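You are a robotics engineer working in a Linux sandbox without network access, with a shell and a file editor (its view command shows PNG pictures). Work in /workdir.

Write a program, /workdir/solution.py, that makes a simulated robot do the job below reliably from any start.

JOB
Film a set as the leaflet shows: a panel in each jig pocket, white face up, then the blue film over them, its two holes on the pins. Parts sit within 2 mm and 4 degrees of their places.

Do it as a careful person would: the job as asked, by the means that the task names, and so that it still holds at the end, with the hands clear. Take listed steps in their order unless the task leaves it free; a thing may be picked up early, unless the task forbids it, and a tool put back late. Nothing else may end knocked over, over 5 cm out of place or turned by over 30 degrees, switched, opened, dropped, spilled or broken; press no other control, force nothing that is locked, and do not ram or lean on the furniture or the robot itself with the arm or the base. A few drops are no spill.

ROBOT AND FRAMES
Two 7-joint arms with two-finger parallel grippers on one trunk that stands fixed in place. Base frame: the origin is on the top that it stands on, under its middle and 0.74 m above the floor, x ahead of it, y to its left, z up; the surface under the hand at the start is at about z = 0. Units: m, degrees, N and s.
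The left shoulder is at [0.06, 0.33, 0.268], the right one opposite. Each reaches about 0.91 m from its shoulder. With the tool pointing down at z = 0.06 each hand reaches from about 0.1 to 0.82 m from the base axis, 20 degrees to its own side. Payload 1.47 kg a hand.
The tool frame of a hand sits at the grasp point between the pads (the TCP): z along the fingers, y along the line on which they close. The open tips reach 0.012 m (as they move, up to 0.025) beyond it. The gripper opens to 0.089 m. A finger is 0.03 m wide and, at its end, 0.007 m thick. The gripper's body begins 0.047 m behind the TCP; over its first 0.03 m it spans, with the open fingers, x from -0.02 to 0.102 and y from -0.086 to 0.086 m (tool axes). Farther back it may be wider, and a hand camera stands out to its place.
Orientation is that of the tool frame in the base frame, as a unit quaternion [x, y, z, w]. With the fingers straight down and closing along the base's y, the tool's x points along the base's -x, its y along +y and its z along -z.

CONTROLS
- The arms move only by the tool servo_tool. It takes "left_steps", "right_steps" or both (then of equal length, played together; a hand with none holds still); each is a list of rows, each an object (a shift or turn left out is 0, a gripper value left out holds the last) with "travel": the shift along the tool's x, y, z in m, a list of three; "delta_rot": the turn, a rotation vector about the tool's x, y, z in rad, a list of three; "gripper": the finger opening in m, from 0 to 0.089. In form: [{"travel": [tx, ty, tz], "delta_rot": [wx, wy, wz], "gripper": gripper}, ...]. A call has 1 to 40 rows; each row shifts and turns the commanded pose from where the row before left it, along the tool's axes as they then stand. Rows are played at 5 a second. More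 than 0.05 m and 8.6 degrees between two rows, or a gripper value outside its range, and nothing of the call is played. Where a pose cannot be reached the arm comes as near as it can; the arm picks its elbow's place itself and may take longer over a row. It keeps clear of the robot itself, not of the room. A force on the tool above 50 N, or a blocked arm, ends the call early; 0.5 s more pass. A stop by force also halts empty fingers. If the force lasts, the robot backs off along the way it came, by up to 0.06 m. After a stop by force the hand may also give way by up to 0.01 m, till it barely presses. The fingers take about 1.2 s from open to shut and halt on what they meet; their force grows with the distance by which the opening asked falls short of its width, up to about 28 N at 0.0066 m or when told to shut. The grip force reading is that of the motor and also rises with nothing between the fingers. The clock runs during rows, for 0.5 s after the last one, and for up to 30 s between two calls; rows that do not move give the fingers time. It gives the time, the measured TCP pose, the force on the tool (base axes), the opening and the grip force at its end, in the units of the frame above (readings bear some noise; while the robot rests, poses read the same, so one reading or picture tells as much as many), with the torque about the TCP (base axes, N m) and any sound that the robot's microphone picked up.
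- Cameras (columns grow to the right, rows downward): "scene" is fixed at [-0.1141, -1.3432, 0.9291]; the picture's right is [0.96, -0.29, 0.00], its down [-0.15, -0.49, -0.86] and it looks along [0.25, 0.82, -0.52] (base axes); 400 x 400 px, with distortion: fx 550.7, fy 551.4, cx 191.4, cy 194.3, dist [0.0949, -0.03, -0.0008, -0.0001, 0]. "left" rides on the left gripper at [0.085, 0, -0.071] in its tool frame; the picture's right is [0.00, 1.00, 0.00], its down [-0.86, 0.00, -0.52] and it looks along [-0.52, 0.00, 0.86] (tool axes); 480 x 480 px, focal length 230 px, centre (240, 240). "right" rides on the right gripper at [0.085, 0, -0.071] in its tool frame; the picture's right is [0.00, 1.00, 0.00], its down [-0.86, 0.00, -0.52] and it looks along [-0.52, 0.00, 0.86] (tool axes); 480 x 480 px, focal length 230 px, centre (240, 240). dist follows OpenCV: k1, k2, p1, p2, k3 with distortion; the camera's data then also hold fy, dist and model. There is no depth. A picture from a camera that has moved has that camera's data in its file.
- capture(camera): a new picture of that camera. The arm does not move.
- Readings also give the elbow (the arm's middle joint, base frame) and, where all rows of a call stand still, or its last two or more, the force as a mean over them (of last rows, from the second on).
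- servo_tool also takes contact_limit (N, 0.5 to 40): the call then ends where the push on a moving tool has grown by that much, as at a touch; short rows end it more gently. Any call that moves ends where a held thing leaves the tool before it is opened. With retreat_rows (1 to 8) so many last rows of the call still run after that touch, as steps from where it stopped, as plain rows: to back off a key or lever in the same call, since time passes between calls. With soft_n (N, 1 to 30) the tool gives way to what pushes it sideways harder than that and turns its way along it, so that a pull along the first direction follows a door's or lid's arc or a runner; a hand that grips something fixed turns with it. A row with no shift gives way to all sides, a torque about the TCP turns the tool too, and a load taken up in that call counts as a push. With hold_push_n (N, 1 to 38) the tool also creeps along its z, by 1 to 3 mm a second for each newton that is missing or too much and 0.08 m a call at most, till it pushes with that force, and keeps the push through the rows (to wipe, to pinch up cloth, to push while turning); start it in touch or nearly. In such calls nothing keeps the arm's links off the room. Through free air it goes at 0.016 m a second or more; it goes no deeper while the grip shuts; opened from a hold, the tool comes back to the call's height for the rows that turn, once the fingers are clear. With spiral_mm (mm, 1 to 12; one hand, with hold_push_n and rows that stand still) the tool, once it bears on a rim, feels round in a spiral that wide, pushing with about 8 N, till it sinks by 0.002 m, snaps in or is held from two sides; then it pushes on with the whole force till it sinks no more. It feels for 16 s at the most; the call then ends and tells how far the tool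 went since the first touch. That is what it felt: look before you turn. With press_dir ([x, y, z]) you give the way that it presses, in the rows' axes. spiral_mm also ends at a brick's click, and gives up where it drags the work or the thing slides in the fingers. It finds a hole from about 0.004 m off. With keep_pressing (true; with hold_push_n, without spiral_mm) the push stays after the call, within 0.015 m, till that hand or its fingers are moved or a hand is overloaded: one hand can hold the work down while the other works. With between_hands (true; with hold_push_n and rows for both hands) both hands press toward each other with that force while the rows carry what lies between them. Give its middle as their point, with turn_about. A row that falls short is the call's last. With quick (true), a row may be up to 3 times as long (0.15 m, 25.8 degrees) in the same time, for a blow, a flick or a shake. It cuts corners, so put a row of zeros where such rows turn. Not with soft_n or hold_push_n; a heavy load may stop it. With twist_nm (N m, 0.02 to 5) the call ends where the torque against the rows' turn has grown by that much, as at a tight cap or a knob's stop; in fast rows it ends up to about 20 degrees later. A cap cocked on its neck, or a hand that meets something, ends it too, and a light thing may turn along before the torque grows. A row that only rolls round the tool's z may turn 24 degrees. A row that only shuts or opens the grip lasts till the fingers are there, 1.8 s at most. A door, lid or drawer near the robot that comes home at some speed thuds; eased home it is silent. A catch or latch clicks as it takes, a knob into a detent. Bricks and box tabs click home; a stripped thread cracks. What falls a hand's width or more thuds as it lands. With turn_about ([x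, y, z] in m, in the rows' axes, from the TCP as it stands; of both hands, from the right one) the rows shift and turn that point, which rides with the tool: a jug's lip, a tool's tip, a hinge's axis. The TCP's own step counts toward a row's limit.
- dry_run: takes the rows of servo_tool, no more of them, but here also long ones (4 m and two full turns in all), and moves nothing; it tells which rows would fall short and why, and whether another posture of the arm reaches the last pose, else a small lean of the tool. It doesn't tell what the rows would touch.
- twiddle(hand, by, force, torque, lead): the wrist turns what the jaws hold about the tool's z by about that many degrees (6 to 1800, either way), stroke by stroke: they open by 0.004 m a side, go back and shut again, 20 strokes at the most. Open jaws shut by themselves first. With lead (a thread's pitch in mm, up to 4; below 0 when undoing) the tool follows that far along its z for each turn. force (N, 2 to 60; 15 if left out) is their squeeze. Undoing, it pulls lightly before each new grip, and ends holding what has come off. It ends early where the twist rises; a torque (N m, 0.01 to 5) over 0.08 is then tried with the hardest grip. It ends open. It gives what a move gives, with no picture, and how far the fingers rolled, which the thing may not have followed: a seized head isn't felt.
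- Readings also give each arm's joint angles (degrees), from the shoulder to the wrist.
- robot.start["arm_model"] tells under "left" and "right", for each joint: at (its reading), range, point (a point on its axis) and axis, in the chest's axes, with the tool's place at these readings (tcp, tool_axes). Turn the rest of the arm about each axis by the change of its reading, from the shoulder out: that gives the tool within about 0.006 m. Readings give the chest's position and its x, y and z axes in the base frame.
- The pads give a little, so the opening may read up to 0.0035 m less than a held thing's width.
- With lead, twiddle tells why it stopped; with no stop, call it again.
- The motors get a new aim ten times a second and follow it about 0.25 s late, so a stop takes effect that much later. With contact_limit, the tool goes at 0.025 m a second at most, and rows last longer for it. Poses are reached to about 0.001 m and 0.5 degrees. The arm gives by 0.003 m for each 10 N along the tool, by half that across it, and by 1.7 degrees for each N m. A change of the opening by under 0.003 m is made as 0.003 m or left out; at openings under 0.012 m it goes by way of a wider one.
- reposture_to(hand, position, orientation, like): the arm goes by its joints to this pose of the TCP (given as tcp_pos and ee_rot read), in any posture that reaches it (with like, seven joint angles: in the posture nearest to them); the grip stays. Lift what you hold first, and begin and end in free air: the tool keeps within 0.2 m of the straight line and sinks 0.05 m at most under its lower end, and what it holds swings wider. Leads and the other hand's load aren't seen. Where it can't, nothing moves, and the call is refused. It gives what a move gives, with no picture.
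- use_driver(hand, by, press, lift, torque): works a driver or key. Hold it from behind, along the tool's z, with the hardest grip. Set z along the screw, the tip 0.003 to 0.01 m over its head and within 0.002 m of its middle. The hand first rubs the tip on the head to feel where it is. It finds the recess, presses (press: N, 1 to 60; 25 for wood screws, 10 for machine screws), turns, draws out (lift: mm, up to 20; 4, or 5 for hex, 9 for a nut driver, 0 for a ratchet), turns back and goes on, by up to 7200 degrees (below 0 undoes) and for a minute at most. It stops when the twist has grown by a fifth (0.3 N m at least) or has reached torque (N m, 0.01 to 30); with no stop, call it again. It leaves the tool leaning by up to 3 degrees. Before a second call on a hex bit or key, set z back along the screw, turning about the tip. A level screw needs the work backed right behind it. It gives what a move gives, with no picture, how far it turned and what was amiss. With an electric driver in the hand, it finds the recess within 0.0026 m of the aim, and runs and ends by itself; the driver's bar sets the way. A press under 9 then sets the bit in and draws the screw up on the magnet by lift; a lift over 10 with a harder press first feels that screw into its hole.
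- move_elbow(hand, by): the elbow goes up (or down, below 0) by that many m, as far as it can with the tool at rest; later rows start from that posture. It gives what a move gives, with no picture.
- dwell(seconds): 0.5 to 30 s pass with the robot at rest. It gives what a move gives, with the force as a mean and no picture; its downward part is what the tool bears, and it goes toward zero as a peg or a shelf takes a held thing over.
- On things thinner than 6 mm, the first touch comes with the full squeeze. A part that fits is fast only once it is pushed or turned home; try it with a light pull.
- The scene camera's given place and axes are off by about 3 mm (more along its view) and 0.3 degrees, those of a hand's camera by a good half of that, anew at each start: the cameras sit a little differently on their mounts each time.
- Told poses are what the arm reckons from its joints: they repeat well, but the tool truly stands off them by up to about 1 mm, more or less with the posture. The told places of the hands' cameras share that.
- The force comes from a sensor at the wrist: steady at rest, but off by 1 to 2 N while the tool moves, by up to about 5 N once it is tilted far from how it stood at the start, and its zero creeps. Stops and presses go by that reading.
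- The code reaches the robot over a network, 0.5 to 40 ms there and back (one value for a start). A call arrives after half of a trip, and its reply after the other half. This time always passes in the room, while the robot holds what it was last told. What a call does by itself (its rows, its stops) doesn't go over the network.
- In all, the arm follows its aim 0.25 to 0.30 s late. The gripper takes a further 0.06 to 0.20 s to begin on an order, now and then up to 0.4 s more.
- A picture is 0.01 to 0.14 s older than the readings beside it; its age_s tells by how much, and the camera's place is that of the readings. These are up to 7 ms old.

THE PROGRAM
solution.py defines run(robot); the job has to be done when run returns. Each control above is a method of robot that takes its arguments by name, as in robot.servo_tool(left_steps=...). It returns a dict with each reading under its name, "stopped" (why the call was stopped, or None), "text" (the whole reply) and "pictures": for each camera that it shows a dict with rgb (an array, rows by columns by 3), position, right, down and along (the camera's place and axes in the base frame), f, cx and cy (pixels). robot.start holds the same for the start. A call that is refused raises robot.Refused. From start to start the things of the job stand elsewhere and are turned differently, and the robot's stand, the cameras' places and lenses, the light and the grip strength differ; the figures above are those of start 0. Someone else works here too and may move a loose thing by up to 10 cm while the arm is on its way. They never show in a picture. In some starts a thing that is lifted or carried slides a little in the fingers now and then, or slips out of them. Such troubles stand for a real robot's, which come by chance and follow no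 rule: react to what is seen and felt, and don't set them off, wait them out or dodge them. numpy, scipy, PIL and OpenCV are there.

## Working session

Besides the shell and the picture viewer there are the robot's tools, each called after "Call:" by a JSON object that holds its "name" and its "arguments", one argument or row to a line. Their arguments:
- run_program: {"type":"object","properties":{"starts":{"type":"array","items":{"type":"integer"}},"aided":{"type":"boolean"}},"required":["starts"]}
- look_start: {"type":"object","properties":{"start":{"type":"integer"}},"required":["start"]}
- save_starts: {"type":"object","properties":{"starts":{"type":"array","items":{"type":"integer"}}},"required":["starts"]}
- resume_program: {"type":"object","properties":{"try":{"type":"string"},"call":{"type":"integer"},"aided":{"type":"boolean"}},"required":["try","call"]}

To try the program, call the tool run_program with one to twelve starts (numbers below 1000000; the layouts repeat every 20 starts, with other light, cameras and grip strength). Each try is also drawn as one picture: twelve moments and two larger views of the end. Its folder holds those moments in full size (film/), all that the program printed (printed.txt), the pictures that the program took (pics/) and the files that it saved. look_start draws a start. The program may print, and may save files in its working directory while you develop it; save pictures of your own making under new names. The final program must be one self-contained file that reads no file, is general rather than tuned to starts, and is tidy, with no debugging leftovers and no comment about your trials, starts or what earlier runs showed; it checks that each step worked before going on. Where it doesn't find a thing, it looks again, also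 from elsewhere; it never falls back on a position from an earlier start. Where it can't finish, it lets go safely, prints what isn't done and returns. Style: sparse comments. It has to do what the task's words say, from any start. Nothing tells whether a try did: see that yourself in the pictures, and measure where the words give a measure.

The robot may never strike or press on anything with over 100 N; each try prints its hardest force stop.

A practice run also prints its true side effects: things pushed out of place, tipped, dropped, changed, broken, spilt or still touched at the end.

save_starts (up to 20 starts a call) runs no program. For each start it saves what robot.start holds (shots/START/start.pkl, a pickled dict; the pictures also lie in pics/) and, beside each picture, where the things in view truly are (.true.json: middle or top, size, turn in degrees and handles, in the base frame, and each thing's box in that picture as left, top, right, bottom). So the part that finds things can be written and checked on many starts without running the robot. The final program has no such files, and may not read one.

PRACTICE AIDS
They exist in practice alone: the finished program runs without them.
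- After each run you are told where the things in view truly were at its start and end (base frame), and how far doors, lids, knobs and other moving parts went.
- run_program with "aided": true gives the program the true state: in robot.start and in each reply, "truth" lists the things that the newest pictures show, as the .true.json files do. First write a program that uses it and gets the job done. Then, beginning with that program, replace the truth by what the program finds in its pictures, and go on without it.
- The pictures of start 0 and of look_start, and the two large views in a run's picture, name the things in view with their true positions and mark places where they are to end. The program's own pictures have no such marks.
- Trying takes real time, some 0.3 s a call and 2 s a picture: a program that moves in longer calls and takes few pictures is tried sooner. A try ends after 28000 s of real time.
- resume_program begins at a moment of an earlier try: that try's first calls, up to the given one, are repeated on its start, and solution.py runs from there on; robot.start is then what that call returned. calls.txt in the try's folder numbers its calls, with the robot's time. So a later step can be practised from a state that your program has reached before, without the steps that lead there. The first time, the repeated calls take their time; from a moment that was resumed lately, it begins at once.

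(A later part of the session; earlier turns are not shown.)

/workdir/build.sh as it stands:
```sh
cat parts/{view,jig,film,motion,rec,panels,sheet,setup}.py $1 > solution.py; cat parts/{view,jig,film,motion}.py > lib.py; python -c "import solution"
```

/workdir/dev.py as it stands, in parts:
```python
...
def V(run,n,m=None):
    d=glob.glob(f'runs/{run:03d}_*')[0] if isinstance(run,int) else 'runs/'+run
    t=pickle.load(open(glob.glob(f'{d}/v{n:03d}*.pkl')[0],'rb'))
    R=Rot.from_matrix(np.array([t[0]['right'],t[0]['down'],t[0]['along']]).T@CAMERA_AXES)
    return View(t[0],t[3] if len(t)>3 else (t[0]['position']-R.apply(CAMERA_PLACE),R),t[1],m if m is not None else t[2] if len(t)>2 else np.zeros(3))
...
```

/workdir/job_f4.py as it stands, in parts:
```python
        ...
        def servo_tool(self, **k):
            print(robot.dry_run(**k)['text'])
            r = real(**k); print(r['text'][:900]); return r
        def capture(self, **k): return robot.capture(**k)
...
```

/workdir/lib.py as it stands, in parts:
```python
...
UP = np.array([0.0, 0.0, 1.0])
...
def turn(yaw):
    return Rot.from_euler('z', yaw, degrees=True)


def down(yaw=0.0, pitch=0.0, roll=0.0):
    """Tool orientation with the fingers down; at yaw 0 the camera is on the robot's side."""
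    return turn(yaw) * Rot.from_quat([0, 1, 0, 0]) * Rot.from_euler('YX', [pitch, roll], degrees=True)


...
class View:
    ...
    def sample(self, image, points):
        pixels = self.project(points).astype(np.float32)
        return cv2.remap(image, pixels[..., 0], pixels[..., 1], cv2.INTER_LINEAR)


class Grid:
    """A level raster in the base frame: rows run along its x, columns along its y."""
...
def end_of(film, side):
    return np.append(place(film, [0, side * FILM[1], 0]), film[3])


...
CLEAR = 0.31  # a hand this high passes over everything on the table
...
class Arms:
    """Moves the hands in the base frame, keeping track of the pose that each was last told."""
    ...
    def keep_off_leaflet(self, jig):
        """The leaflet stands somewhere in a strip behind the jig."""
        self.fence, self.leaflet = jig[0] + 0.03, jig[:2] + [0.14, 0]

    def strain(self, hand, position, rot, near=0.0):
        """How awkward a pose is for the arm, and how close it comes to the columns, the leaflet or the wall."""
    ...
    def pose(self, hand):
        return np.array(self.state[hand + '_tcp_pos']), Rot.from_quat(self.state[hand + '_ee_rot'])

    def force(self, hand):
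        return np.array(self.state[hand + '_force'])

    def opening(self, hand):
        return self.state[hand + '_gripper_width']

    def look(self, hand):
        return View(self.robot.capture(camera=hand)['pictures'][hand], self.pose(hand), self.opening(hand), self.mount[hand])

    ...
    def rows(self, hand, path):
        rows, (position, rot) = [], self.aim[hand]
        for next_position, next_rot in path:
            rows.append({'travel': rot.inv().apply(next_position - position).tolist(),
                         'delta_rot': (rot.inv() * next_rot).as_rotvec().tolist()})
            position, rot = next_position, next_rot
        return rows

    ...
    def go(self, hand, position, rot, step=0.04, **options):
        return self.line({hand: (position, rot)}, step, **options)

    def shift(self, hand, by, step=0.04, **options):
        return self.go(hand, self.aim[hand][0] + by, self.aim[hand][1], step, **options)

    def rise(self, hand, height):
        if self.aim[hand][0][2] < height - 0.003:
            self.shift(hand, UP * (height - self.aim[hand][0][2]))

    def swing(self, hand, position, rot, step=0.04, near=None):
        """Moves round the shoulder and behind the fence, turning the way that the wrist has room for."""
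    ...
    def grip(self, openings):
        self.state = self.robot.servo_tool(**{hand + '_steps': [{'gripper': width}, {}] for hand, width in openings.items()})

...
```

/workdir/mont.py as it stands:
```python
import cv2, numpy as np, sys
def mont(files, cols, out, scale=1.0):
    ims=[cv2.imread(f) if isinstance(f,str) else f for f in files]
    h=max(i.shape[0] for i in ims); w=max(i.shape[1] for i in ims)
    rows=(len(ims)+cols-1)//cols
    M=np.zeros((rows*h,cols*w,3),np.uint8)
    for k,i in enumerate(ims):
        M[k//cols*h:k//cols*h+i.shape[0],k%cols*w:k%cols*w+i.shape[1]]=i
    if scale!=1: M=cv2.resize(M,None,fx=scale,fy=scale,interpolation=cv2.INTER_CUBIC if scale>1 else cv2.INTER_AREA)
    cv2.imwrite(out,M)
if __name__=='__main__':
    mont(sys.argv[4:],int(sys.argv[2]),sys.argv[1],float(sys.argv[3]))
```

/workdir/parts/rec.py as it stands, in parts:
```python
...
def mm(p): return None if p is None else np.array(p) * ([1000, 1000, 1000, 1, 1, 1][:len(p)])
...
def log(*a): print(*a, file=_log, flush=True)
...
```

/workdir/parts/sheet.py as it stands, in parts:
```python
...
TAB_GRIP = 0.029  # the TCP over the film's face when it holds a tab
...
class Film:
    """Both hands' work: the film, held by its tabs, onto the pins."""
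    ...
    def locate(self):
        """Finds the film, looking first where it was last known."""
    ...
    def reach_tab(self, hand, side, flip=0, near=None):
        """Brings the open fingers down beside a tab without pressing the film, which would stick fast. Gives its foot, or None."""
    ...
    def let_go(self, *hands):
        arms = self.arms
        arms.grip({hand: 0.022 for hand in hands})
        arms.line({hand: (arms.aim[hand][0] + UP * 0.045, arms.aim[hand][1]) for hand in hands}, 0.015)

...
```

```bash
cd /workdir && cat > vm.py <<'E'
import sys,cv2,numpy as np
from dev import *
run=sys.argv[1]; ns=[int(a) for a in sys.argv[2:]]
ims=[]
for n in ns:
    im=V(run,n).rgb[:400,:,::-1].copy(); cv2.putText(im,str(n),(5,20),0,.7,(0,255,255),2); ims.append(im)
while len(ims)%3: ims.append(0*ims[0])
cv2.imwrite('v/a.png',np.vstack([np.hstack(ims[i:i+3]) for i in range(0,len(ims),3)]))
E
python vm.py 041_start11 2 3 4 5 6 9; cp v/a.png v/b.png; ls runs/041_start10 | grep "locate\|reach"
```

```text
v001_right_locate.pkl
v002_right_locate.pkl
v040_right_locate.pkl
v041_right_reach_tab.pkl
v042_right_reach_tab.pkl
v043_right_locate.pkl
v044_right_reach_tab.pkl
v045_right_reach_tab.pkl
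v046_left_locate.pkl
v048_left_reach_tab.pkl
v049_left_reach_tab.pkl
v050_left_reach_tab.pkl
v051_left_reach_tab.pkl
v052_left_locate.pkl
v054_left_reach_tab.pkl
v055_left_reach_tab.pkl
v056_right_reach_tab.pkl
v057_right_reach_tab.pkl
v058_right_reach_tab.pkl
v059_right_reach_tab.pkl
v060_left_locate.pkl
v062_left_reach_tab.pkl
v063_left_reach_tab.pkl
v064_left_reach_tab.pkl
v065_left_reach_tab.pkl
v066_left_locate.pkl
v068_left_reach_tab.pkl
v069_left_reach_tab.pkl
v070_left_reach_tab.pkl
v071_left_reach_tab.pkl
v072_left_locate.pkl
v074_left_reach_tab.pkl
v075_left_reach_tab.pkl
v076_right_reach_tab.pkl
v077_right_reach_tab.pkl
v078_right_reach_tab.pkl
v079_right_reach_tab.pkl
```

View /workdir/v/b.png

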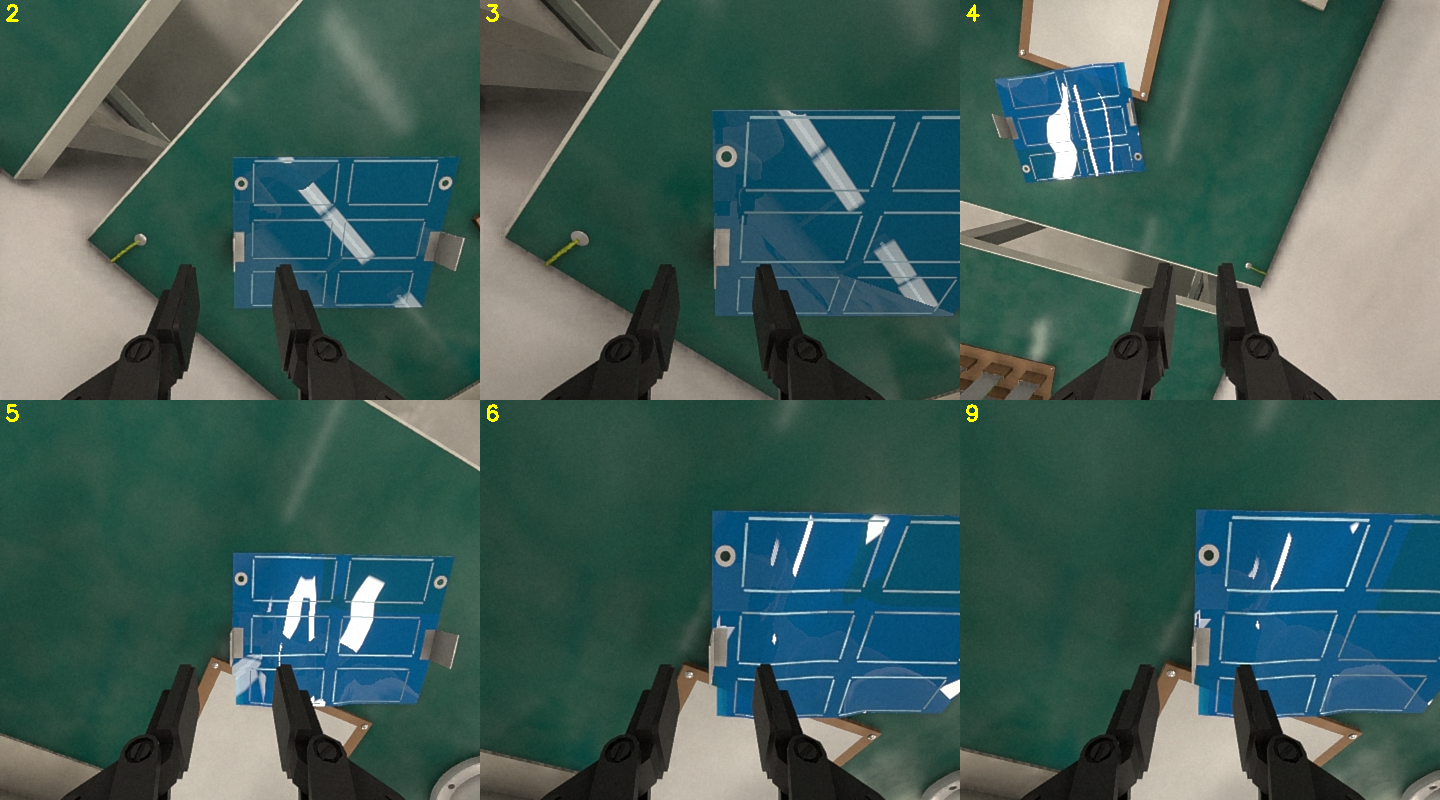

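```bash
cd /workdir && cat job_x.py | head -40; cat > job_a.py <<'E'

def run(robot):
    arms = Arms(robot)
    def rep(t): print(t, mm(arms.pose('right')[0]), arms.opening('right'), arms.state['right_gripper_force'], arms.force('right'))
    rep('start')
    arms.look('right')
    arms.grip({'right': 0.0}); rep('shut')
    print(arms.state['text'][:600])
    arms.look('right')
    arms.grip({'right': 0.0}); rep('shut2')
    arms.shift('right', UP * 0.03, 0.005); rep('up')
    arms.look('right')
E
bash build.sh job_a.py
```

```text
def truth(robot, hand, show=True):
    r = robot.capture(camera=hand)
    _count[0] += 1
    cv2.imwrite(f'p{_count[0]:02d}.png', r['pictures'][hand]['rgb'][:, :, ::-1])
    t = r.get('truth')
    t = t['things'] if isinstance(t, dict) and 'things' in t else t
    log('   p%02d' % _count[0], [(x['name'][:1], *(np.array(x['centre']) * 1000).round().astype(int).tolist()) for x in t if 'leaf' not in x['name']])


def begin(robot):
    arms = Arms(robot)
    arms.mount, jig, pins = pickle.load(open('/workdir/runs/022_start18/state.pkl', 'rb'))
    arms.keep_off_leaflet(jig)
    return arms, jig, pins, Film(arms, jig)
```

Call:
{"name": "resume_program", "arguments": {
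  "try": "041_start11",
  "call": 38
}}

```text
start 11: the program ran to its end; ended at 93 s after 6 calls; force stops 0; side effects: fs film is still touched; picture: runs/042_start11/film.png
truly, at the start (base frame, m): framed light panel middle [0.419, 0.351, 0.014], turned -90.0 degrees; framed light panel middle [0.415, 0.253, 0.014], turned -94.0 degrees; framed light panel middle [0.349, 0.352, 0.014], turned -92.0 degrees; framed light panel middle [0.35, 0.246, 0.014], turned -91.0 degrees; framed light panel middle [0.277, 0.343, 0.014], turned -84.0 degrees; framed light panel middle [0.282, 0.247, 0.014], turned -90.0 degrees; blue tabbed film middle [0.56, -0.441, 0.013], turned -44.0 degrees; filming leaflet middle [0.573, 0.04, 0.133], turned -91.0 degrees
truly, at the end (base frame, m): framed light panel middle [0.419, 0.351, 0.014], turned -90.0 degrees; framed light panel middle [0.415, 0.253, 0.014], turned -94.0 degrees; framed light panel middle [0.349, 0.352, 0.014], turned -92.0 degrees; framed light panel middle [0.35, 0.246, 0.014], turned -91.0 degrees; framed light panel middle [0.277, 0.343, 0.014], turned -84.0 degrees; framed light panel middle [0.282, 0.247, 0.014], turned -90.0 degrees; blue tabbed film middle [0.342, -0.437, 0.021], turned 25.0 degrees; filming leaflet middle [0.573, 0.04, 0.133], turned -91.0 degrees
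start [ 440.2 -394.4   34. ] 0.04 0.0 [0.2 0.2 0.1]
shut [ 439.2 -395.1   33.5] 0.0015 24.1 [-2.3 -0.8  0.5]
clock: 90.6
left_tcp_pos: [0.2196, 0.529, 0.3292]
left_ee_rot: [-0.705, 0.709, 0.0, 0.0]
left_force: [-0.4, 0.0, -0.3]
left_mean force: [-0.54, -0.03, -0.34]
left_ft_torque: [0.0, -0.07, 0.0]
left_gripper_width: 0.0889
left_gripper_force: 0.1
left_joint angles: [-37.9, -44.9, -8.6, 136.8, -6.1, 87.8, -134.0]
left_elbow: [-0.079, 0.2321, 0.5121]
right_tcp_pos: [0.4392, -0.3951, 0.0335]
right_ee_rot: [0.84, -0.543, -0.005, 0.007]
right_force: [-2.3, -0.8, 0.5]
right_mean force: [-1.09, -0.47, 0.28]
right_ft_torque: [-0.2, 0.42, -0.44]
right_gripper_width: 0.0015
right_gripper_force: 24.1
right_j
shut2 [ 439.2 -395.1   33.5] 0.0015 23.9 [-2.4 -0.8  0.4]
  [short] right [ 440.2 -394.4   64. ] 11.3 0.9  [-6.0, 2.9, -2.9, 146.5, 0.7, 31.2, 55.8]
up [ 437.5 -388.8   54.6] 0.0015 24.5 [  2.4  12.1 -18.8]
```

```bash
cd /workdir && cat > job_a.py <<'E'

def run(robot):
    arms = Arms(robot)
    hand = 'right'
    arms.grip({hand: 0.0})
    p0, r0 = arms.pose(hand)
    inward = turn(115.3).apply([0, 1, 0])
    axis = np.cross(UP, inward)
    slope, tilt = PARAM
    foot = p0 - UP * TAB_GRIP
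    for h in np.arange(0.004, 0.15, 0.004):
        R = Rot.from_rotvec(axis * np.radians(min(tilt, h * 1500)))
        ok = arms.go(hand, foot + UP * h + inward * h * slope + R.apply(UP * TAB_GRIP), R * r0, 0.004)
        f = arms.force(hand)
        log(round(h * 1000), round(f @ inward, 1), round(f[2], 1), arms.opening(hand), ok, arms.state['stopped'])
        if arms.state['stopped']: break
    arms.look(hand)
PARAM = 1.0, 0
E
bash build.sh job_a.py
```

```text
(no output)
```

Call:
{"name": "resume_program", "arguments": {
  "try": "041_start11",
  "call": 38
}}

```text
start 11: the program ran to its end; ended at 95 s after 6 calls; force stops 1, the hardest at 56 N; side effects: fs film is still touched; picture: runs/043_start11/film.png
truly, at the start (base frame, m): framed light panel middle [0.419, 0.351, 0.014], turned -90.0 degrees; framed light panel middle [0.415, 0.253, 0.014], turned -94.0 degrees; framed light panel middle [0.349, 0.352, 0.014], turned -92.0 degrees; framed light panel middle [0.35, 0.246, 0.014], turned -91.0 degrees; framed light panel middle [0.277, 0.343, 0.014], turned -84.0 degrees; framed light panel middle [0.282, 0.247, 0.014], turned -90.0 degrees; blue tabbed film middle [0.56, -0.441, 0.013], turned -44.0 degrees; filming leaflet middle [0.573, 0.04, 0.133], turned -91.0 degrees
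truly, at the end (base frame, m): framed light panel middle [0.419, 0.351, 0.014], turned -90.0 degrees; framed light panel middle [0.415, 0.253, 0.014], turned -94.0 degrees; framed light panel middle [0.349, 0.352, 0.014], turned -92.0 degrees; framed light panel middle [0.35, 0.246, 0.014], turned -91.0 degrees; framed light panel middle [0.277, 0.343, 0.014], turned -84.0 degrees; framed light panel middle [0.282, 0.247, 0.014], turned -90.0 degrees; blue tabbed film middle [0.342, -0.437, 0.017], turned 24.0 degrees
  [short] right [ 435.48 -396.91   37.5 ] 5.3 0.8  [-5.8, 6.8, -3.5, 146.6, -1.4, 26.8, 58.0]
  [short] right [ 431.87 -398.62   41.5 ] 10.0 0.9  [-6.0, 6.4, -3.4, 146.9, -0.6, 26.6, 57.4]
  [short] right [ 428.25 -400.33   45.5 ] 13.0 2.0  [-6.4, 3.1, -3.3, 147.7, 0.7, 28.2, 55.4]
  [short] right [ 424.63 -402.04   49.5 ] 16.0 2.7 stopped in row 3 (right hand): the force on the tool passed its limit at 56 N (the reading [-6.2, 2.8, -3.4, 148.2, 1.3, 27.4, 55.3]
```

```bash
cd /workdir && grep -v "view\|short" runs/043_start11/log.txt | cut -c1-100 | head -40; sed -i 's/^PARAM.*/PARAM = 0.8, 35/' job_a.py; bash build.sh job_a.py
```

```text
4 -11.2 -13.6 0.0015 True None
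8 -21.0 -23.7 0.0011 False None
12 -39.2 -19.2 0.0011 False None
16 -1.7 -2.6 0.0015 False stopped in row 3 (right hand): the force on the tool passed its limit at 5
```

Call:
{"name": "resume_program", "arguments": {
  "try": "041_start11",
  "call": 38
}}

```text
start 11: the program ran to its end; ended at 95 s after 5 calls; force stops 0; side effects: none; picture: runs/044_start11/film.png
truly, at the start (base frame, m): framed light panel middle [0.419, 0.351, 0.014], turned -90.0 degrees; framed light panel middle [0.415, 0.253, 0.014], turned -94.0 degrees; framed light panel middle [0.349, 0.352, 0.014], turned -92.0 degrees; framed light panel middle [0.35, 0.246, 0.014], turned -91.0 degrees; framed light panel middle [0.277, 0.343, 0.014], turned -84.0 degrees; framed light panel middle [0.282, 0.247, 0.014], turned -90.0 degrees; blue tabbed film middle [0.56, -0.441, 0.013], turned -44.0 degrees; filming leaflet middle [0.573, 0.04, 0.133], turned -91.0 degrees
truly, at the end (base frame, m): framed light panel middle [0.419, 0.351, 0.014], turned -90.0 degrees; framed light panel middle [0.415, 0.253, 0.014], turned -94.0 degrees; framed light panel middle [0.349, 0.352, 0.014], turned -92.0 degrees; framed light panel middle [0.35, 0.246, 0.014], turned -91.0 degrees; framed light panel middle [0.277, 0.343, 0.014], turned -84.0 degrees; framed light panel middle [0.282, 0.247, 0.014], turned -90.0 degrees; blue tabbed film middle [0.342, -0.437, 0.016], turned 23.0 degrees
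  [short] right [ 433.47 -397.86   37.34] 5.9 0.8  [-7.9, 5.1, -2.1, 150.5, 7.0, 20.4, 49.7]
  [short] right [ 427.86 -400.51   40.87] 10.0 0.6  [-9.5, 3.2, 0.4, 154.2, 25.0, 14.2, 33.2]
  [short] right [ 422.32 -403.13   44.08] 10.1 0.4 stopped in row 5 (right hand): the held thing left the tool; the commanded pose is now the [-10.4, -2.1, -0.7, 158.3, 45.2, 14.5, 11.6]
```

```bash
cd /workdir && grep -v "view\|short" runs/044_start11/log.txt | cut -c1-100 | head -40
```

```text
4 -12.0 -12.5 0.0033 True None
8 -22.8 -16.6 0.0048 False None
12 -0.4 0.7 0.0 False stopped in row 5 (right hand): the held thing left the tool; the commanded pos
```

```bash
cd /workdir && cat > job_a.py <<'E'

def run(robot):
    arms = Arms(robot)
    hand = 'right'
    arms.grip({hand: 0.0})
    p0, r0 = arms.pose(hand)
    inward = turn(115.3).apply([0, 1, 0])
    axis = np.cross(UP, inward)
    for k in range(45):
        f = arms.force(hand)
        side = f * [1, 1, 0]
        aim = arms.aim[hand][0] + side * 0.0004 + UP * 0.004
        arms.state = robot.servo_tool(**{hand + '_steps': arms.rows(hand, [(aim, r0)])})
        arms.aim[hand] = aim, r0
        f = arms.force(hand); d = arms.pose(hand)[0] - p0
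        log(mm([d @ inward, d @ axis, d[2]]).round(), np.round([f @ inward, f @ axis, f[2]], 1), np.round(arms.state['right_ft_torque'], 2), arms.opening(hand), arms.state['stopped'])
        if arms.state['stopped'] or np.linalg.norm(f) > 42: break
        if k % 8 == 4: arms.look(hand)
    arms.look(hand)
E
bash build.sh job_a.py
```

```text
(no output)
```

Call:
{"name": "resume_program", "arguments": {
  "try": "041_start11",
  "call": 38
}}

```text
start 11: the program ran to its end; ended at 99 s after 14 calls; force stops 0; side effects: none; picture: runs/045_start11/film.png
truly, at the start (base frame, m): framed light panel middle [0.419, 0.351, 0.014], turned -90.0 degrees; framed light panel middle [0.415, 0.253, 0.014], turned -94.0 degrees; framed light panel middle [0.349, 0.352, 0.014], turned -92.0 degrees; framed light panel middle [0.35, 0.246, 0.014], turned -91.0 degrees; framed light panel middle [0.277, 0.343, 0.014], turned -84.0 degrees; framed light panel middle [0.282, 0.247, 0.014], turned -90.0 degrees; blue tabbed film middle [0.56, -0.441, 0.013], turned -44.0 degrees; filming leaflet middle [0.573, 0.04, 0.133], turned -91.0 degrees
truly, at the end (base frame, m): framed light panel middle [0.419, 0.351, 0.014], turned -90.0 degrees; framed light panel middle [0.415, 0.253, 0.014], turned -94.0 degrees; framed light panel middle [0.349, 0.352, 0.014], turned -92.0 degrees; framed light panel middle [0.35, 0.246, 0.014], turned -91.0 degrees; framed light panel middle [0.277, 0.343, 0.014], turned -84.0 degrees; framed light panel middle [0.282, 0.247, 0.014], turned -90.0 degrees; blue tabbed film middle [0.342, -0.437, 0.016], turned 23.0 degrees; filming leaflet middle [0.573, 0.04, 0.133], turned -91.0 degrees
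```

```bash
cd /workdir && grep -v "view\|short" runs/045_start11/log.txt | cut -c1-100 | head -46
```

```text
[-0. -0.  0.] [-2.2  2.1 -9.7] [-0.39  0.13 -0.14] 0.0011 None
[-0. -1.  1.] [ -2.8   3.1 -16.7] [-0.38  0.06 -0.15] 0.0011 None
[-0. -0.  2.] [ -4.7   2.1 -23.3] [-0.25  0.04 -0.17] 0.0011 None
[-0. -1.  5.] [ -1.7  -0.8 -23.2] [-0.18  0.19 -0.21] 0.0009 None
[-1. -0. 10.] [  2.3  -2.  -24.1] [-0.09  0.14 -0.15] 0.0011 None
[-1.  0. 14.] [  0.5  -0.3 -24.4] [-0.1   0.05 -0.15] 0.0011 None
[-1. -0. 19.] [  1.2  -1.  -23.6] [-0.07 -0.01 -0.15] 0.0011 None
[-2. -5. 26.] [  1.  -11.2 -15.4] [ 0.27  0.13 -0.05] 0.0011 None
[-2. -9. 30.] [ -0.9  -9.5 -16.9] [ 0.23  0.11 -0.01] 0.0011 None
[ -2. -12.  33.] [ -1.6  -9.1 -18.9] [0.32 0.11 0.  ] 0.0009 None
[ -6. -10.  46.] [-0.  -0.1  0.2] [-0.01  0.01  0.  ] 0.0 stopped in row 1 (right hand): the held th
```

```bash
cd /workdir && cat > job_a.py <<'E'

def run(robot):
    arms = Arms(robot)
    hand = 'right'
    jig = np.array([0.352, 0.03, 0, 0])
    arms.keep_off_leaflet(jig)
    film = Film(arms, jig)
    film.let_go(hand)
    film.pose = np.array([0.3398, -0.4366, 0.005, 114.1])
    arms.rise(hand, CLEAR)
    side = 1
    print([arms.strain(hand, end_of(film.pose, side)[:3], down(film.pose[3] + flip)) for flip in (0, 180)])
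    foot = film.reach_tab(hand, side, 0)
    arms.grip({hand: 0.0})
    p0, r0 = arms.pose(hand)
    inward = turn(film.pose[3]).apply([0, -side, 0])
    axis = np.cross(UP, inward)
    for k in range(60):
        f = arms.force(hand)
        way = (UP + inward * PARAM) * 0.005
        aim = arms.aim[hand][0] + way + (f @ axis) * axis * 0.0003
        arms.state = robot.servo_tool(**{hand + '_steps': arms.rows(hand, [(aim, r0)])})
        arms.aim[hand] = aim, r0
        f = arms.force(hand); d = arms.pose(hand)[0] - p0
        log(mm([d @ inward, d @ axis, d[2]]).round(), np.round([f @ inward, f @ axis, f[2]], 1), np.round(arms.state['right_ft_torque'], 2), arms.opening(hand), arms.state['stopped'])
        if arms.state['stopped'] or np.linalg.norm(f) > 42: break
        if k % 10 == 9: arms.look(hand)
    arms.look(hand)
PARAM = 0.6
E
bash build.sh job_a.py
```

```text
(no output)
```

Call:
{"name": "resume_program", "arguments": {
  "try": "041_start11",
  "call": 38
}}

```text
start 11: the program ran to its end; ended at 131 s after 52 calls; force stops 0; side effects: none; picture: runs/046_start11/film.png
truly, at the start (base frame, m): framed light panel middle [0.419, 0.351, 0.014], turned -90.0 degrees; framed light panel middle [0.415, 0.253, 0.014], turned -94.0 degrees; framed light panel middle [0.349, 0.352, 0.014], turned -92.0 degrees; framed light panel middle [0.35, 0.246, 0.014], turned -91.0 degrees; framed light panel middle [0.277, 0.343, 0.014], turned -84.0 degrees; framed light panel middle [0.282, 0.247, 0.014], turned -90.0 degrees; blue tabbed film middle [0.56, -0.441, 0.013], turned -44.0 degrees; filming leaflet middle [0.573, 0.04, 0.133], turned -91.0 degrees
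truly, at the end (base frame, m): framed light panel middle [0.419, 0.351, 0.014], turned -90.0 degrees; framed light panel middle [0.415, 0.253, 0.014], turned -94.0 degrees; framed light panel middle [0.349, 0.352, 0.014], turned -92.0 degrees; framed light panel middle [0.35, 0.246, 0.014], turned -91.0 degrees; framed light panel middle [0.277, 0.343, 0.014], turned -84.0 degrees; framed light panel middle [0.282, 0.247, 0.014], turned -90.0 degrees; blue tabbed film middle [0.343, -0.44, 0.016], turned 24.0 degrees
[np.float64(0.8378203591459163), np.float64(0.8378203591459163)]
```

```bash
cd /workdir && grep -v "view\|short" runs/046_start11/log.txt | cut -c1-100 | head -64
```

```text
  end right [ 246.58 -478.45    2.86  113.7 ] None
  end right [ 246.61 -478.59    2.49  113.54] [ 246.21 -477.67    2.49  113.54]
[ 1. -0.  5.] [-8.4 -1.3  1.1] [-0.09  0.21 -0.01] 0.0009 None
[ 2.  0. 11.] [-17.2  -2.    4.1] [-0.02  0.41  0.11] 0.0009 None
[ 4. -0. 17.] [-20.3   1.    8.5] [-0.36  0.17  0.08] 0.0009 None
[ 8. -0. 24.] [-19.    2.9  13.7] [0.15 0.07 0.11] 0.0011 None
[14. -0. 30.] [-11.5   1.5  12.9] [ 0.43 -0.03  0.08] 0.0011 None
[18. -0. 33.] [-6.3  0.6  8.6] [ 0.35 -0.06  0.04] 0.0011 None
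[22. -0. 36.] [-1.5 -2.3  2.3] [ 0.21  0.03 -0.02] 0.0009 None
[25. -0. 40.] [-0.  -1.3  0.1] [-0.04  0.01 -0.03] 0.0009 None
[27.  0. 45.] [ 0.  -0.4 -0.1] [-0.04  0.01 -0.03] 0.0009 None
[30. -0. 50.] [ 0.   1.  -0.2] [ 0.03  0.05 -0.03] 0.0009 None
[33. -0. 55.] [ 0.2 -0.3 -0.2] [-0.01  0.06 -0.06] 0.0009 None
[36. -0. 60.] [ 0.  -0.2 -0.2] [-0.02  0.02 -0.03] 0.0009 None
[40. -0. 66.] [-0.1  0.  -0.1] [-0.01  0.01 -0.02] 0.0009 None
[42. -1. 70.] [ 0.   0.3 -0.2] [ 0.03  0.03 -0.03] 0.0009 None
[46. -0. 75.] [ 0.1 -0.1 -0.2] [-0.03  0.02 -0.04] 0.0009 None
[49. -0. 80.] [-0.1  0.3  0.1] [ 0.01  0.01 -0.03] 0.0009 None
[52. -0. 85.] [ 0.  -0.9  0. ] [-0.07  0.   -0.02] 0.0009 None
[54. -0. 90.] [ 0.  -0.2 -0.1] [-0.05  0.   -0.03] 0.0009 None
[58. -0. 95.] [ 0.1 -0.   0. ] [-0.08  0.   -0.03] 0.0009 None
[ 60.  -0. 100.] [ 0.1 -0.2 -0.1] [-0.04  0.02 -0.04] 0.0009 None
[ 64.  -0. 105.] [-0.1  0.1 -0.1] [-0.04  0.   -0.03] 0.0009 None
[ 67.  -1. 110.] [ 0.2  0.2 -0.1] [ 0.01  0.05 -0.04] 0.0009 None
[ 70.  -0. 115.] [ 0.1 -0.1 -0.1] [-0.03  0.01 -0.04] 0.0009 None
[ 73.  -1. 120.] [ 0.1 -0.  -0.2] [-0.01  0.02 -0.04] 0.0009 None
[ 76.  -1. 125.] [ 0.5 -0.4 -1.2] [-0.12 -0.01 -0.03] 0.0009 None
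[ 79.   0. 127.] [ 2.7 -0.6 -6.6] [-0.29  0.09 -0.05] 0.0011 None
[ 81.   0. 130.] [  4.5  -0.4 -11.8] [-0.44  0.17 -0.06] 0.0015 None
[ 84.   1. 133.] [  5.1   0.2 -13.9] [-0.4   0.2  -0.08] 0.0024 None
[ 87.   2. 137.] [  4.5   1.3 -12.7] [-0.26  0.28 -0.13] 0.0029 None
[ 90.   2. 143.] [  5.1   1.3 -14.5] [-0.17  0.28 -0.22] 0.0033 None
[ 93.   2. 149.] [  4.4   1.3 -13.2] [-0.12  0.18 -0.21] 0.0033 None
[ 96.   2. 154.] [  4.    1.2 -11.5] [-0.13  0.13  0.08] 0.0033 None
[ 99.   2. 160.] [  3.7   1.3 -10.2] [0.01 0.09 0.12] 0.0033 None
[102.   3. 162.] [  5.1   2.1 -14. ] [0.06 0.06 0.  ] 0.0033 None
[106.   2. 175.] [0.2 0.1 0.3] [-0.03  0.01  0.  ] 0.0 stopped in row 1 (right hand): the held thing
```

```bash
cd /workdir && grep -v "view\|short\|panel\|held\|touch \|placed\|choose\|down\|lay " runs/041_start13/log.txt | cut -c1-160 | head -14; grep -n "view" runs/041_start13/log.txt | head -6;  sed -n 1,28p runs/041_start13/calls.txt | tr '\n' ';'
cat > job_d.py <<'E'

def peel(arms, hand, inward):
    p0, rot = arms.pose(hand)
    idle, peak, trace = arms.force(hand), 0, []
    for k in range(70):
        f = arms.force(hand) - idle
        h = arms.pose(hand)[0][2] - p0[2]
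        if h > 0.215: break
        step = 0.004 if h < 0.04 or np.linalg.norm(f) > 4 else 0.008
        aim = arms.aim[hand][0] + step * (UP + inward * min(h / 0.04, 0.7)) + f * [0.0004, 0.0004, 0]
        arms.state = arms.robot.servo_tool(**{hand + '_steps': arms.rows(hand, [(aim, rot)])})
        arms.aim[hand] = aim, rot
        f = arms.force(hand) - idle
        if np.linalg.norm(f) > 3: trace.append((round(h * 1000), round(f @ inward), round(f[2])))
        if arms.state['stopped'] or np.linalg.norm(f) > 42:
            log('   FAILED', trace); return False
    log('   peeled', trace)
    return True


def run(robot):
    arms = Arms(robot)
    hand = 'right'
    jig = np.array([0.35, 0.03, 0, 0])
    arms.keep_off_leaflet(jig)
    film = Film(arms, jig)
    arms.rise(hand, CLEAR)
    film.pose = None
    held = False
    for x, y, z, yaw in [(None,) * 4] + PARAM:
        if x is not None:
            arms.rise(hand, CLEAR)
            arms.swing(hand, np.array([x, y, z]), down(yaw), 0.02)
            arms.grip({hand: 0.03})
            film.pose = np.array([x, y, 0, 0])
        film.locate()
        log('drop', x, y, z, yaw, '->', mm(film.pose).round())
        options = sorted((arms.strain(hand, end_of(film.pose, side)[:3], down(film.pose[3] + flip)), side, flip) for side in (1, -1) for flip in (0, 180))
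        for _, side, flip in options[:3]:
            arms.rise(hand, CLEAR)
            if film.reach_tab(hand, side, flip) is None: log('   no tab'); continue
            arms.grip({hand: 0.0})
            if peel(arms, hand, turn(film.pose[3]).apply([0, -side, 0])): break
            film.let_go(hand)
        else:
            return
PARAM = [(0.35, -0.52, 0.31, 0), (0.35, -0.52, 0.31, -90), (0.3, -0.55, 0.31, -45), (0.35, -0.52, 0.24, 0), (0.35, -0.52, 0.24, -90), (0.35, -0.24, 0.31, 0), (0.35, -0.36, 0.31, 0), (0.3, -0.36, 0.31, -60)]
E
bash build.sh job_d.py
```

```text
jig 0.76761377 [354.  28.   0.   0.]
film 0.92 [ 224. -360.    5.    6.] [ 220.52 -357.65   -2.94 -174.74]
  strain 992.8842253239595 False
  plans [(3.3, 1, 0, [354.0, -242.0, 10.0, -12.0])]
  end right [ 228.58 -462.31   -3.61 -175.55] None
  end right [ 227.66 -462.25   -3.13 -175.67] [ 232.69 -462.21    4.92 -175.67]
  laid 0.0006 [-0.4 -0.1  0. ] [ 0.06  0.92 33.7 ]
film 0.84 [ 358. -242.    5.  -14.] [ 356.12 -242.68    3.14  -12.44]
  strain 0.003983868807996735 False
cal [348.48  28.46  -3.12   0.04]
cal [350.71  29.2   -2.89   0.08]
mount [ 0.74 -0.6  -3.31] [349.21  29.96]
pin [349.79  30.11  -0.69   0.06]
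cal [352.85  31.75   1.89   0.28]
1:  [view] v000_left_find_jig t=20
3:  [view] v001_right_locate t=27
7:  [view] v002_right_reach_tab t=34
9:  [view] v003_right_reach_tab t=35
12:  [view] v004_right_locate t=80
15:  [view] v005_right_calibrate t=83
1 0.8 s servo_tool;2 8.8 s servo_tool;3 10.4 s move_elbow;4 14.5 s servo_tool;5 15.5 s move_elbow;6 19.5 s servo_tool;7 19.5 s capture;8 24.1 s servo_tool;9 25.0 s move_elbow;10 27.0 s servo_tool;11 27.1 s capture;12 29.0 s servo_tool;13 32.4 s servo_tool;14 34.0 s servo_tool;15 34.0 s capture;16 35.2 s servo_tool;17 35.2 s capture;18 36.1 s servo_tool;19 38.9 s servo_tool;20 39.7 s servo_tool;21 41.5 s servo_tool;22 53.8 s servo_tool;23 54.6 s servo_tool;24 63.2 s servo_tool;25 64.8 s servo_tool;26 66.2 s servo_tool;27 71.0 s servo_tool;28 73.6 s servo_tool;
```

Call:
{"name": "resume_program", "arguments": {
  "try": "041_start13",
  "call": 8
}}

```text
start 13: the program ran to its end; ended at 332 s after 258 calls; force stops 0; side effects: none; picture: runs/047_start13/film.png
truly, at the start (base frame, m): framed light panel middle [0.419, 0.351, 0.014], turned -90.0 degrees; framed light panel middle [0.429, 0.249, 0.014], turned -91.0 degrees; framed light panel middle [0.349, 0.352, 0.014], turned -92.0 degrees; framed light panel middle [0.348, 0.253, 0.014], turned -92.0 degrees; framed light panel middle [0.283, 0.352, 0.014], turned -88.0 degrees; framed light panel middle [0.278, 0.255, 0.014], turned -97.0 degrees; blue tabbed film middle [0.222, -0.357, 0.015], turned 95.0 degrees; filming leaflet middle [0.574, 0.011, 0.133], turned -89.0 degrees
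truly, at the end (base frame, m): framed light panel middle [0.419, 0.351, 0.014], turned -90.0 degrees; framed light panel middle [0.429, 0.249, 0.014], turned -91.0 degrees; framed light panel middle [0.349, 0.352, 0.014], turned -92.0 degrees; framed light panel middle [0.348, 0.253, 0.014], turned -92.0 degrees; framed light panel middle [0.283, 0.352, 0.014], turned -88.0 degrees; framed light panel middle [0.278, 0.255, 0.014], turned -97.0 degrees; blue tabbed film middle [0.36, -0.468, 0.016], turned 49.0 degrees
```

```bash
cd /workdir && grep -v "view\|short\|  end\|^film" runs/047_start13/log.txt | cut -c1-300 | head -40
```

```text
drop None None None None -> [ 220. -358.   -3. -175.]
   peeled []
drop 0.35 -0.52 0.31 0 -> [ 294. -394.    3.   18.]
   peeled [(0, -3, -1), (23, -3, -2), (27, -4, -2), (31, -4, -2), (35, -2, -4), (39, -3, -3), (43, -3, -4), (47, -7, -1), (52, -7, -2), (57, -5, -2), (60, -3, -3), (63, -2, -4), (67, -2, -4), (70, -7, -1), (77, -7, -1), (80, -4, -3), (84, -6, -1), (89, -7, -1), (93, -4, -4), (95, -7, -1), (100, -7, 
drop 0.35 -0.52 0.31 -90 -> [ 224. -579.   -2.  -72.]
   peeled [(0, 1, -6), (2, -1, -6), (6, 1, -7), (9, 0, -8), (12, 0, -8), (16, 0, -9), (20, 0, -9), (24, 1, -11), (28, 0, -11), (32, 1, -12), (36, 4, -16), (41, 2, -16)]
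drop 0.3 -0.55 0.31 -45 -> [ 360. -469.    2.  139.]
   FAILED [(0, -3, -13), (0, -2, -20), (0, -2, -25), (3, 0, -25), (6, -1, -22), (10, 0, -25), (15, -3, -1)]
   FAILED [(0, -3, -10), (0, -3, -18), (0, -2, -24), (1, 1, -24), (5, 1, -24), (10, -2, -24)]
   FAILED [(108, 2, -7), (113, 4, -10), (116, 4, -12), (118, 4, -13), (122, 4, -14), (125, 3, -14), (128, 4, -15), (132, 4, -17), (135, 4, -18), (138, 4, -19), (141, 4, -18), (146, 2, -15), (152, 1, -14), (157, 0, -11)]
```

```bash
cd /workdir && cat > job_a.py <<'E'

def run(robot):
    arms = Arms(robot)
    hand = 'right'
    inward = turn(115.3).apply([0, 1, 0]) * PARAM
    arms.shift(hand, UP * 0.016, 0.01)
    p0, r0 = arms.pose(hand)
    arms.shift(hand, inward * 0.016, 0.005, contact_limit=3)
    axis = np.cross(UP, inward)
    tr = []
    for k in range(30):
        aim = arms.aim[hand][0] + inward * 0.002
        arms.state = robot.servo_tool(**{hand + '_steps': arms.rows(hand, [(aim, r0)])})
        arms.aim[hand] = aim, r0
        f = arms.force(hand); d = arms.pose(hand)[0] - p0
        tr.append((round(d @ inward * 1000), round(f @ inward), round(f[2]), round(arms.opening(hand) * 1000)))
        if arms.state['stopped'] or np.linalg.norm(f) > 42: break
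        if k % 6 == 5: arms.look(hand)
    print(tr)
    arms.look(hand)
PARAM = 1
E
bash build.sh job_a.py
```

```text
(no output)
```

Call:
{"name": "resume_program", "arguments": {
  "try": "041_start11",
  "call": 38
}}

```text
start 11: the program ran to its end; ended at 101 s after 18 calls; force stops 0; side effects: fs film is still touched; picture: runs/048_start11/film.png
truly, at the start (base frame, m): framed light panel middle [0.419, 0.351, 0.014], turned -90.0 degrees; framed light panel middle [0.415, 0.253, 0.014], turned -94.0 degrees; framed light panel middle [0.349, 0.352, 0.014], turned -92.0 degrees; framed light panel middle [0.35, 0.246, 0.014], turned -91.0 degrees; framed light panel middle [0.277, 0.343, 0.014], turned -84.0 degrees; framed light panel middle [0.282, 0.247, 0.014], turned -90.0 degrees; blue tabbed film middle [0.56, -0.441, 0.013], turned -44.0 degrees; filming leaflet middle [0.573, 0.04, 0.133], turned -91.0 degrees
truly, at the end (base frame, m): framed light panel middle [0.419, 0.351, 0.014], turned -90.0 degrees; framed light panel middle [0.415, 0.253, 0.014], turned -94.0 degrees; framed light panel middle [0.349, 0.352, 0.014], turned -92.0 degrees; framed light panel middle [0.35, 0.246, 0.014], turned -91.0 degrees; framed light panel middle [0.277, 0.343, 0.014], turned -84.0 degrees; framed light panel middle [0.282, 0.247, 0.014], turned -90.0 degrees; blue tabbed film middle [0.342, -0.437, 0.016], turned 23.0 degrees
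[(18, 0, 0, 40), (19, -1, 0, 40), (20, -4, -1, 41), (20, -6, -2, 41), (21, -11, -3, 42), (21, -15, -6, 42), (22, -18, -6, 43), (22, -22, -10, 44), (23, -24, -11, 44), (23, -28, -12, 44), (23, -32, -14, 45), (24, -36, -16, 46), (24, -40, -17, 46)]
```

```bash
cd /workdir && python - <<'E'
s=open('job_d.py').read()
s=s.replace("log('   FAILED', trace); return False","log('   FAILED', trace[0], trace[-2:]); return False").replace("log('   peeled', trace)","log('   peeled', max(trace, key=lambda t: -t[2]) if trace else None, max(trace, key=lambda t: abs(t[1])) if trace else None)")
s=s.replace("arms.swing(hand, np.array([x, y, z]), down(yaw), 0.02)","arms.swing(hand, np.array([x, y, CLEAR]), down(yaw), 0.02)\n            arms.go(hand, np.array([x, y, z]), down(yaw), 0.015)\n            if VIEW: arms.look('left') if 0 else cv2.imwrite('p00.png', robot.capture(camera='scene')['pictures']['scene']['rgb'][:, :, ::-1])")
s=s.replace("options[:3]","[min(o for o in options if o[1] == s) for s in (options[0][1], -options[0][1])]")
s=s[:s.index('PARAM = [')]+"VIEW = 1\nPARAM = [(0.35, -0.52, 0.215, yaw) for yaw in (0, -90, -45, -20, -70, -110, 10, -55, -35, -80)]\n"
open('job_d.py','w').write(s)
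E
bash build.sh job_d.py
```

```text
(no output)
```

Call:
{"name": "resume_program", "arguments": {
  "try": "041_start13",
  "call": 8
}}

```text
start 13: the program ran to its end; ended at 348 s after 276 calls; force stops 0; side effects: none; picture: runs/049_start13/film.png
truly, at the start (base frame, m): framed light panel middle [0.419, 0.351, 0.014], turned -90.0 degrees; framed light panel middle [0.429, 0.249, 0.014], turned -91.0 degrees; framed light panel middle [0.349, 0.352, 0.014], turned -92.0 degrees; framed light panel middle [0.348, 0.253, 0.014], turned -92.0 degrees; framed light panel middle [0.283, 0.352, 0.014], turned -88.0 degrees; framed light panel middle [0.278, 0.255, 0.014], turned -97.0 degrees; blue tabbed film middle [0.222, -0.357, 0.015], turned 95.0 degrees; filming leaflet middle [0.574, 0.011, 0.133], turned -89.0 degrees
truly, at the end (base frame, m): framed light panel middle [0.419, 0.351, 0.014], turned -90.0 degrees; framed light panel middle [0.429, 0.249, 0.014], turned -91.0 degrees; framed light panel middle [0.349, 0.352, 0.014], turned -92.0 degrees; framed light panel middle [0.348, 0.253, 0.014], turned -92.0 degrees; framed light panel middle [0.283, 0.352, 0.014], turned -88.0 degrees; framed light panel middle [0.278, 0.255, 0.014], turned -97.0 degrees; blue tabbed film middle [0.346, -0.52, 0.013], turned 180.0 degrees
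  [short] right [ 350. -520.  310.] 59.6 40.2 stopped in row 1 (right hand): the held thing left the tool; the commanded pose is now the [-86.8, -49.9, 40.6, 131.7, 29.6, 90.8, 82.1]
```

```bash
cd /workdir && grep -v "view\|short\|  end\|^film" runs/049_start13/log.txt | cut -c1-300 | head -40
```

```text
drop None None None None -> [ 221. -358.   -3. -175.]
   peeled None None
drop 0.35 -0.52 0.215 0 -> [ 327. -552.   -0.   23.]
   peeled (34, -1, -15) (38, -4, -1)
drop 0.35 -0.52 0.215 -90 -> [ 344. -522.   -3.  -90.]
   peeled None None
drop 0.35 -0.52 0.215 -45 -> [ 344. -521.   -3.  -90.]
   FAILED (0, 6, -6) [(23, 14, -8), (27, 23, -8)]
   peeled None None
drop 0.35 -0.52 0.215 -20 -> [ 344. -521.   -1.  -90.]
   FAILED (0, 7, -6) [(17, 9, -12), (23, 9, -6)]
   no tab
```

```bash
cd /workdir && ls runs/049_start13 | grep pkl | tr '\n' ' '; python vm.py 049_start13 3 4 6 7 8 10; python - <<'E'
import cv2
a=cv2.imread('/workdir/v/a.png'); cv2.imwrite('/workdir/v/a.png', cv2.resize(a,None,fx=.75,fy=.75))
E
```

```text
v000_right_locate.pkl v001_right_reach_tab.pkl v002_right_reach_tab.pkl v003_right_locate.pkl v004_right_reach_tab.pkl v005_right_reach_tab.pkl v006_right_locate.pkl v007_right_reach_tab.pkl v008_right_reach_tab.pkl v009_right_reach_tab.pkl v010_right_reach_tab.pkl v011_right_locate.pkl v012_right_reach_tab.pkl v013_right_reach_tab.pkl v014_right_reach_tab.pkl v015_right_reach_tab.pkl v016_right_reach_tab.pkl v017_right_reach_tab.pkl v018_right_locate.pkl v019_right_reach_tab.pkl v020_right_reach_tab.pkl v021_right_reach_tab.pkl v022_right_reach_tab.pkl v023_right_reach_tab.pkl v024_right_reach_tab.pkl v025_right_reach_tab.pkl 
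```

View /workdir/v/a.png

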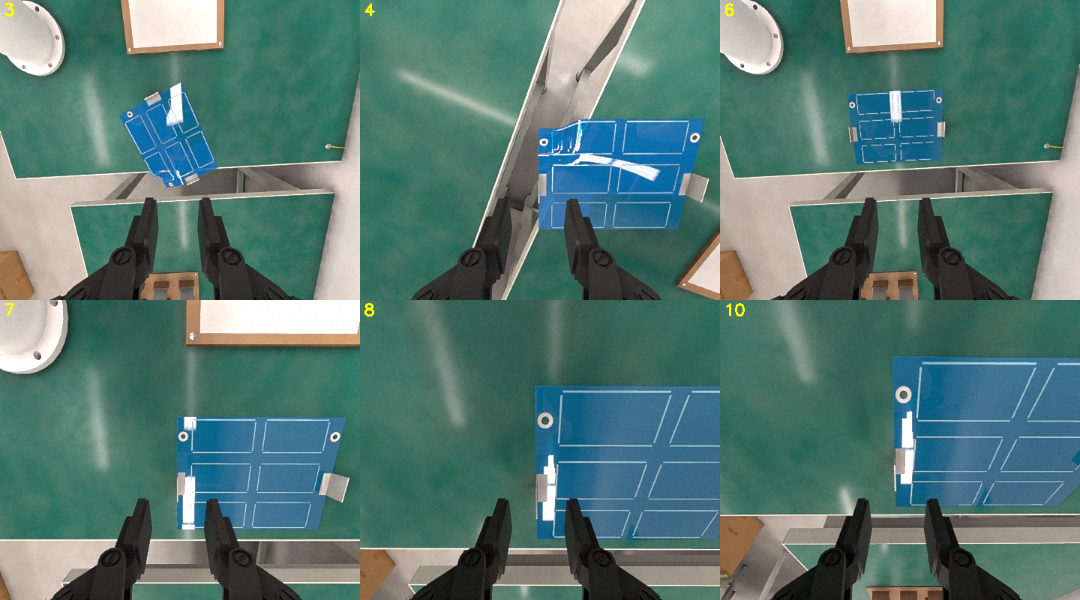

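```bash
cd /workdir && grep "  end\|^film\|^drop" runs/049_start13/log.txt | cut -c1-130 | sed -n 9,30p; cat t11.py | head -40; python - <<'E'
from dev import *
for n in (7,8):
    v=V('049_start13',n); g=Grid((0.245,-0.522,0.002,-90),(0.05,0.03),0.0002)
    im=np.dstack([v.sample(v.rgb[:,:,c].astype(np.float32),g.points) for c in (2,1,0)]).astype(np.uint8)
    b=np.dstack([v.sample(v.blue,g.points)*255]*3).astype(np.uint8)
    a=np.hstack([im,b]) if n==7 else np.hstack([a,im,b])
cv2.imwrite('v/a.png',a)
E
```

```text
film 0.87 [ 346. -520.    5.  -90.] [ 344.45 -521.52   -2.77  -90.08]
drop 0.35 -0.52 0.215 -90 -> [ 344. -522.   -3.  -90.]
  end right [ 238.58 -521.22   -2.78  -89.99] None
  end right [ 238.69 -521.58   -1.98  -89.92] None
  end right [ 238.74 -521.53   -2.    -89.86] None
  end right [ 238.83 -521.72   -1.47  -89.83] [ 248.08 -522.59   20.47  -89.83]
film 0.88 [ 346. -520.    5.  -90.] [ 344.32 -520.92   -3.13  -90.08]
drop 0.35 -0.52 0.215 -45 -> [ 344. -521.   -3.  -90.]
  end right [ 238.22 -520.5   -14.95  -90.06] None
  end right [ 238.57 -521.57   -2.15  -89.93] None
  end right [ 238.66 -521.51   -2.11  -89.9 ] [ 249.45 -523.87   13.44  -89.9 ]
  end right [ 451.65 -520.24  -14.81  -89.87] None
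  end right [ 451.27 -521.58   -1.88  -90.01] None
  end right [ 451.27 -521.45   -1.66  -89.99] [ 445.85 -517.9    20.84  -89.99]
film 0.88 [ 346. -520.    5.  -90.] [ 344.41 -521.46   -1.41  -90.15]
drop 0.35 -0.52 0.215 -20 -> [ 344. -521.   -1.  -90.]
  end right [ 238.71 -520.92   -1.54  -89.92] None
  end right [ 238.68 -521.34   -1.44  -89.91] None
  end right [ 238.68 -521.21   -1.4   -89.9 ] [ 246.34 -525.89   19.02  -89.9 ]
  end right [ 451.08 -521.68   -3.15  -90.34] None
  end right [ 450.98 -521.92   -1.86  -90.26] None
  end right [ 451.09 -521.85   -1.92  -90.2 ] None
from dev import *
import re
for f in sorted(glob.glob('runs/0[12][0-9]_*/log.txt')):
    L=open(f).read().split('\n'); run=f.split('/')[1]
    for i,l in enumerate(L):
        if l.startswith('  touch') and L[i-1].startswith('  end') and 'reach_tab' in L[i-4]:
            e=np.array(re.findall(r'\[([^\]]*)\]',L[i-1])[-1].split(),float)/[1000,1000,1000,1]
            t=float(re.findall(r'\[([^\]]*)\]',l)[0].split()[2])-24.17+e[2]*1000
            vs=[V(run,int(L[k].split()[1][1:4])) for k in (i-4,i-2)]
            side=max((1,-1),key=lambda s:-vs[1].sample(vs[1].blue,place(e,np.array([[0.03,s*0.02,0]]))[None]).mean())
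            r=fit_flap(vs,e,side)
            print(run,L[i-1].split()[1],'rim z %.1f touch %.1f'%(e[2]*1000,t),None if r is None else ('flap z %.1f'%(r[2]*1000),turn(-e[3]).apply(r[:3]-e[:3])[:2].round(4)*1000))
```

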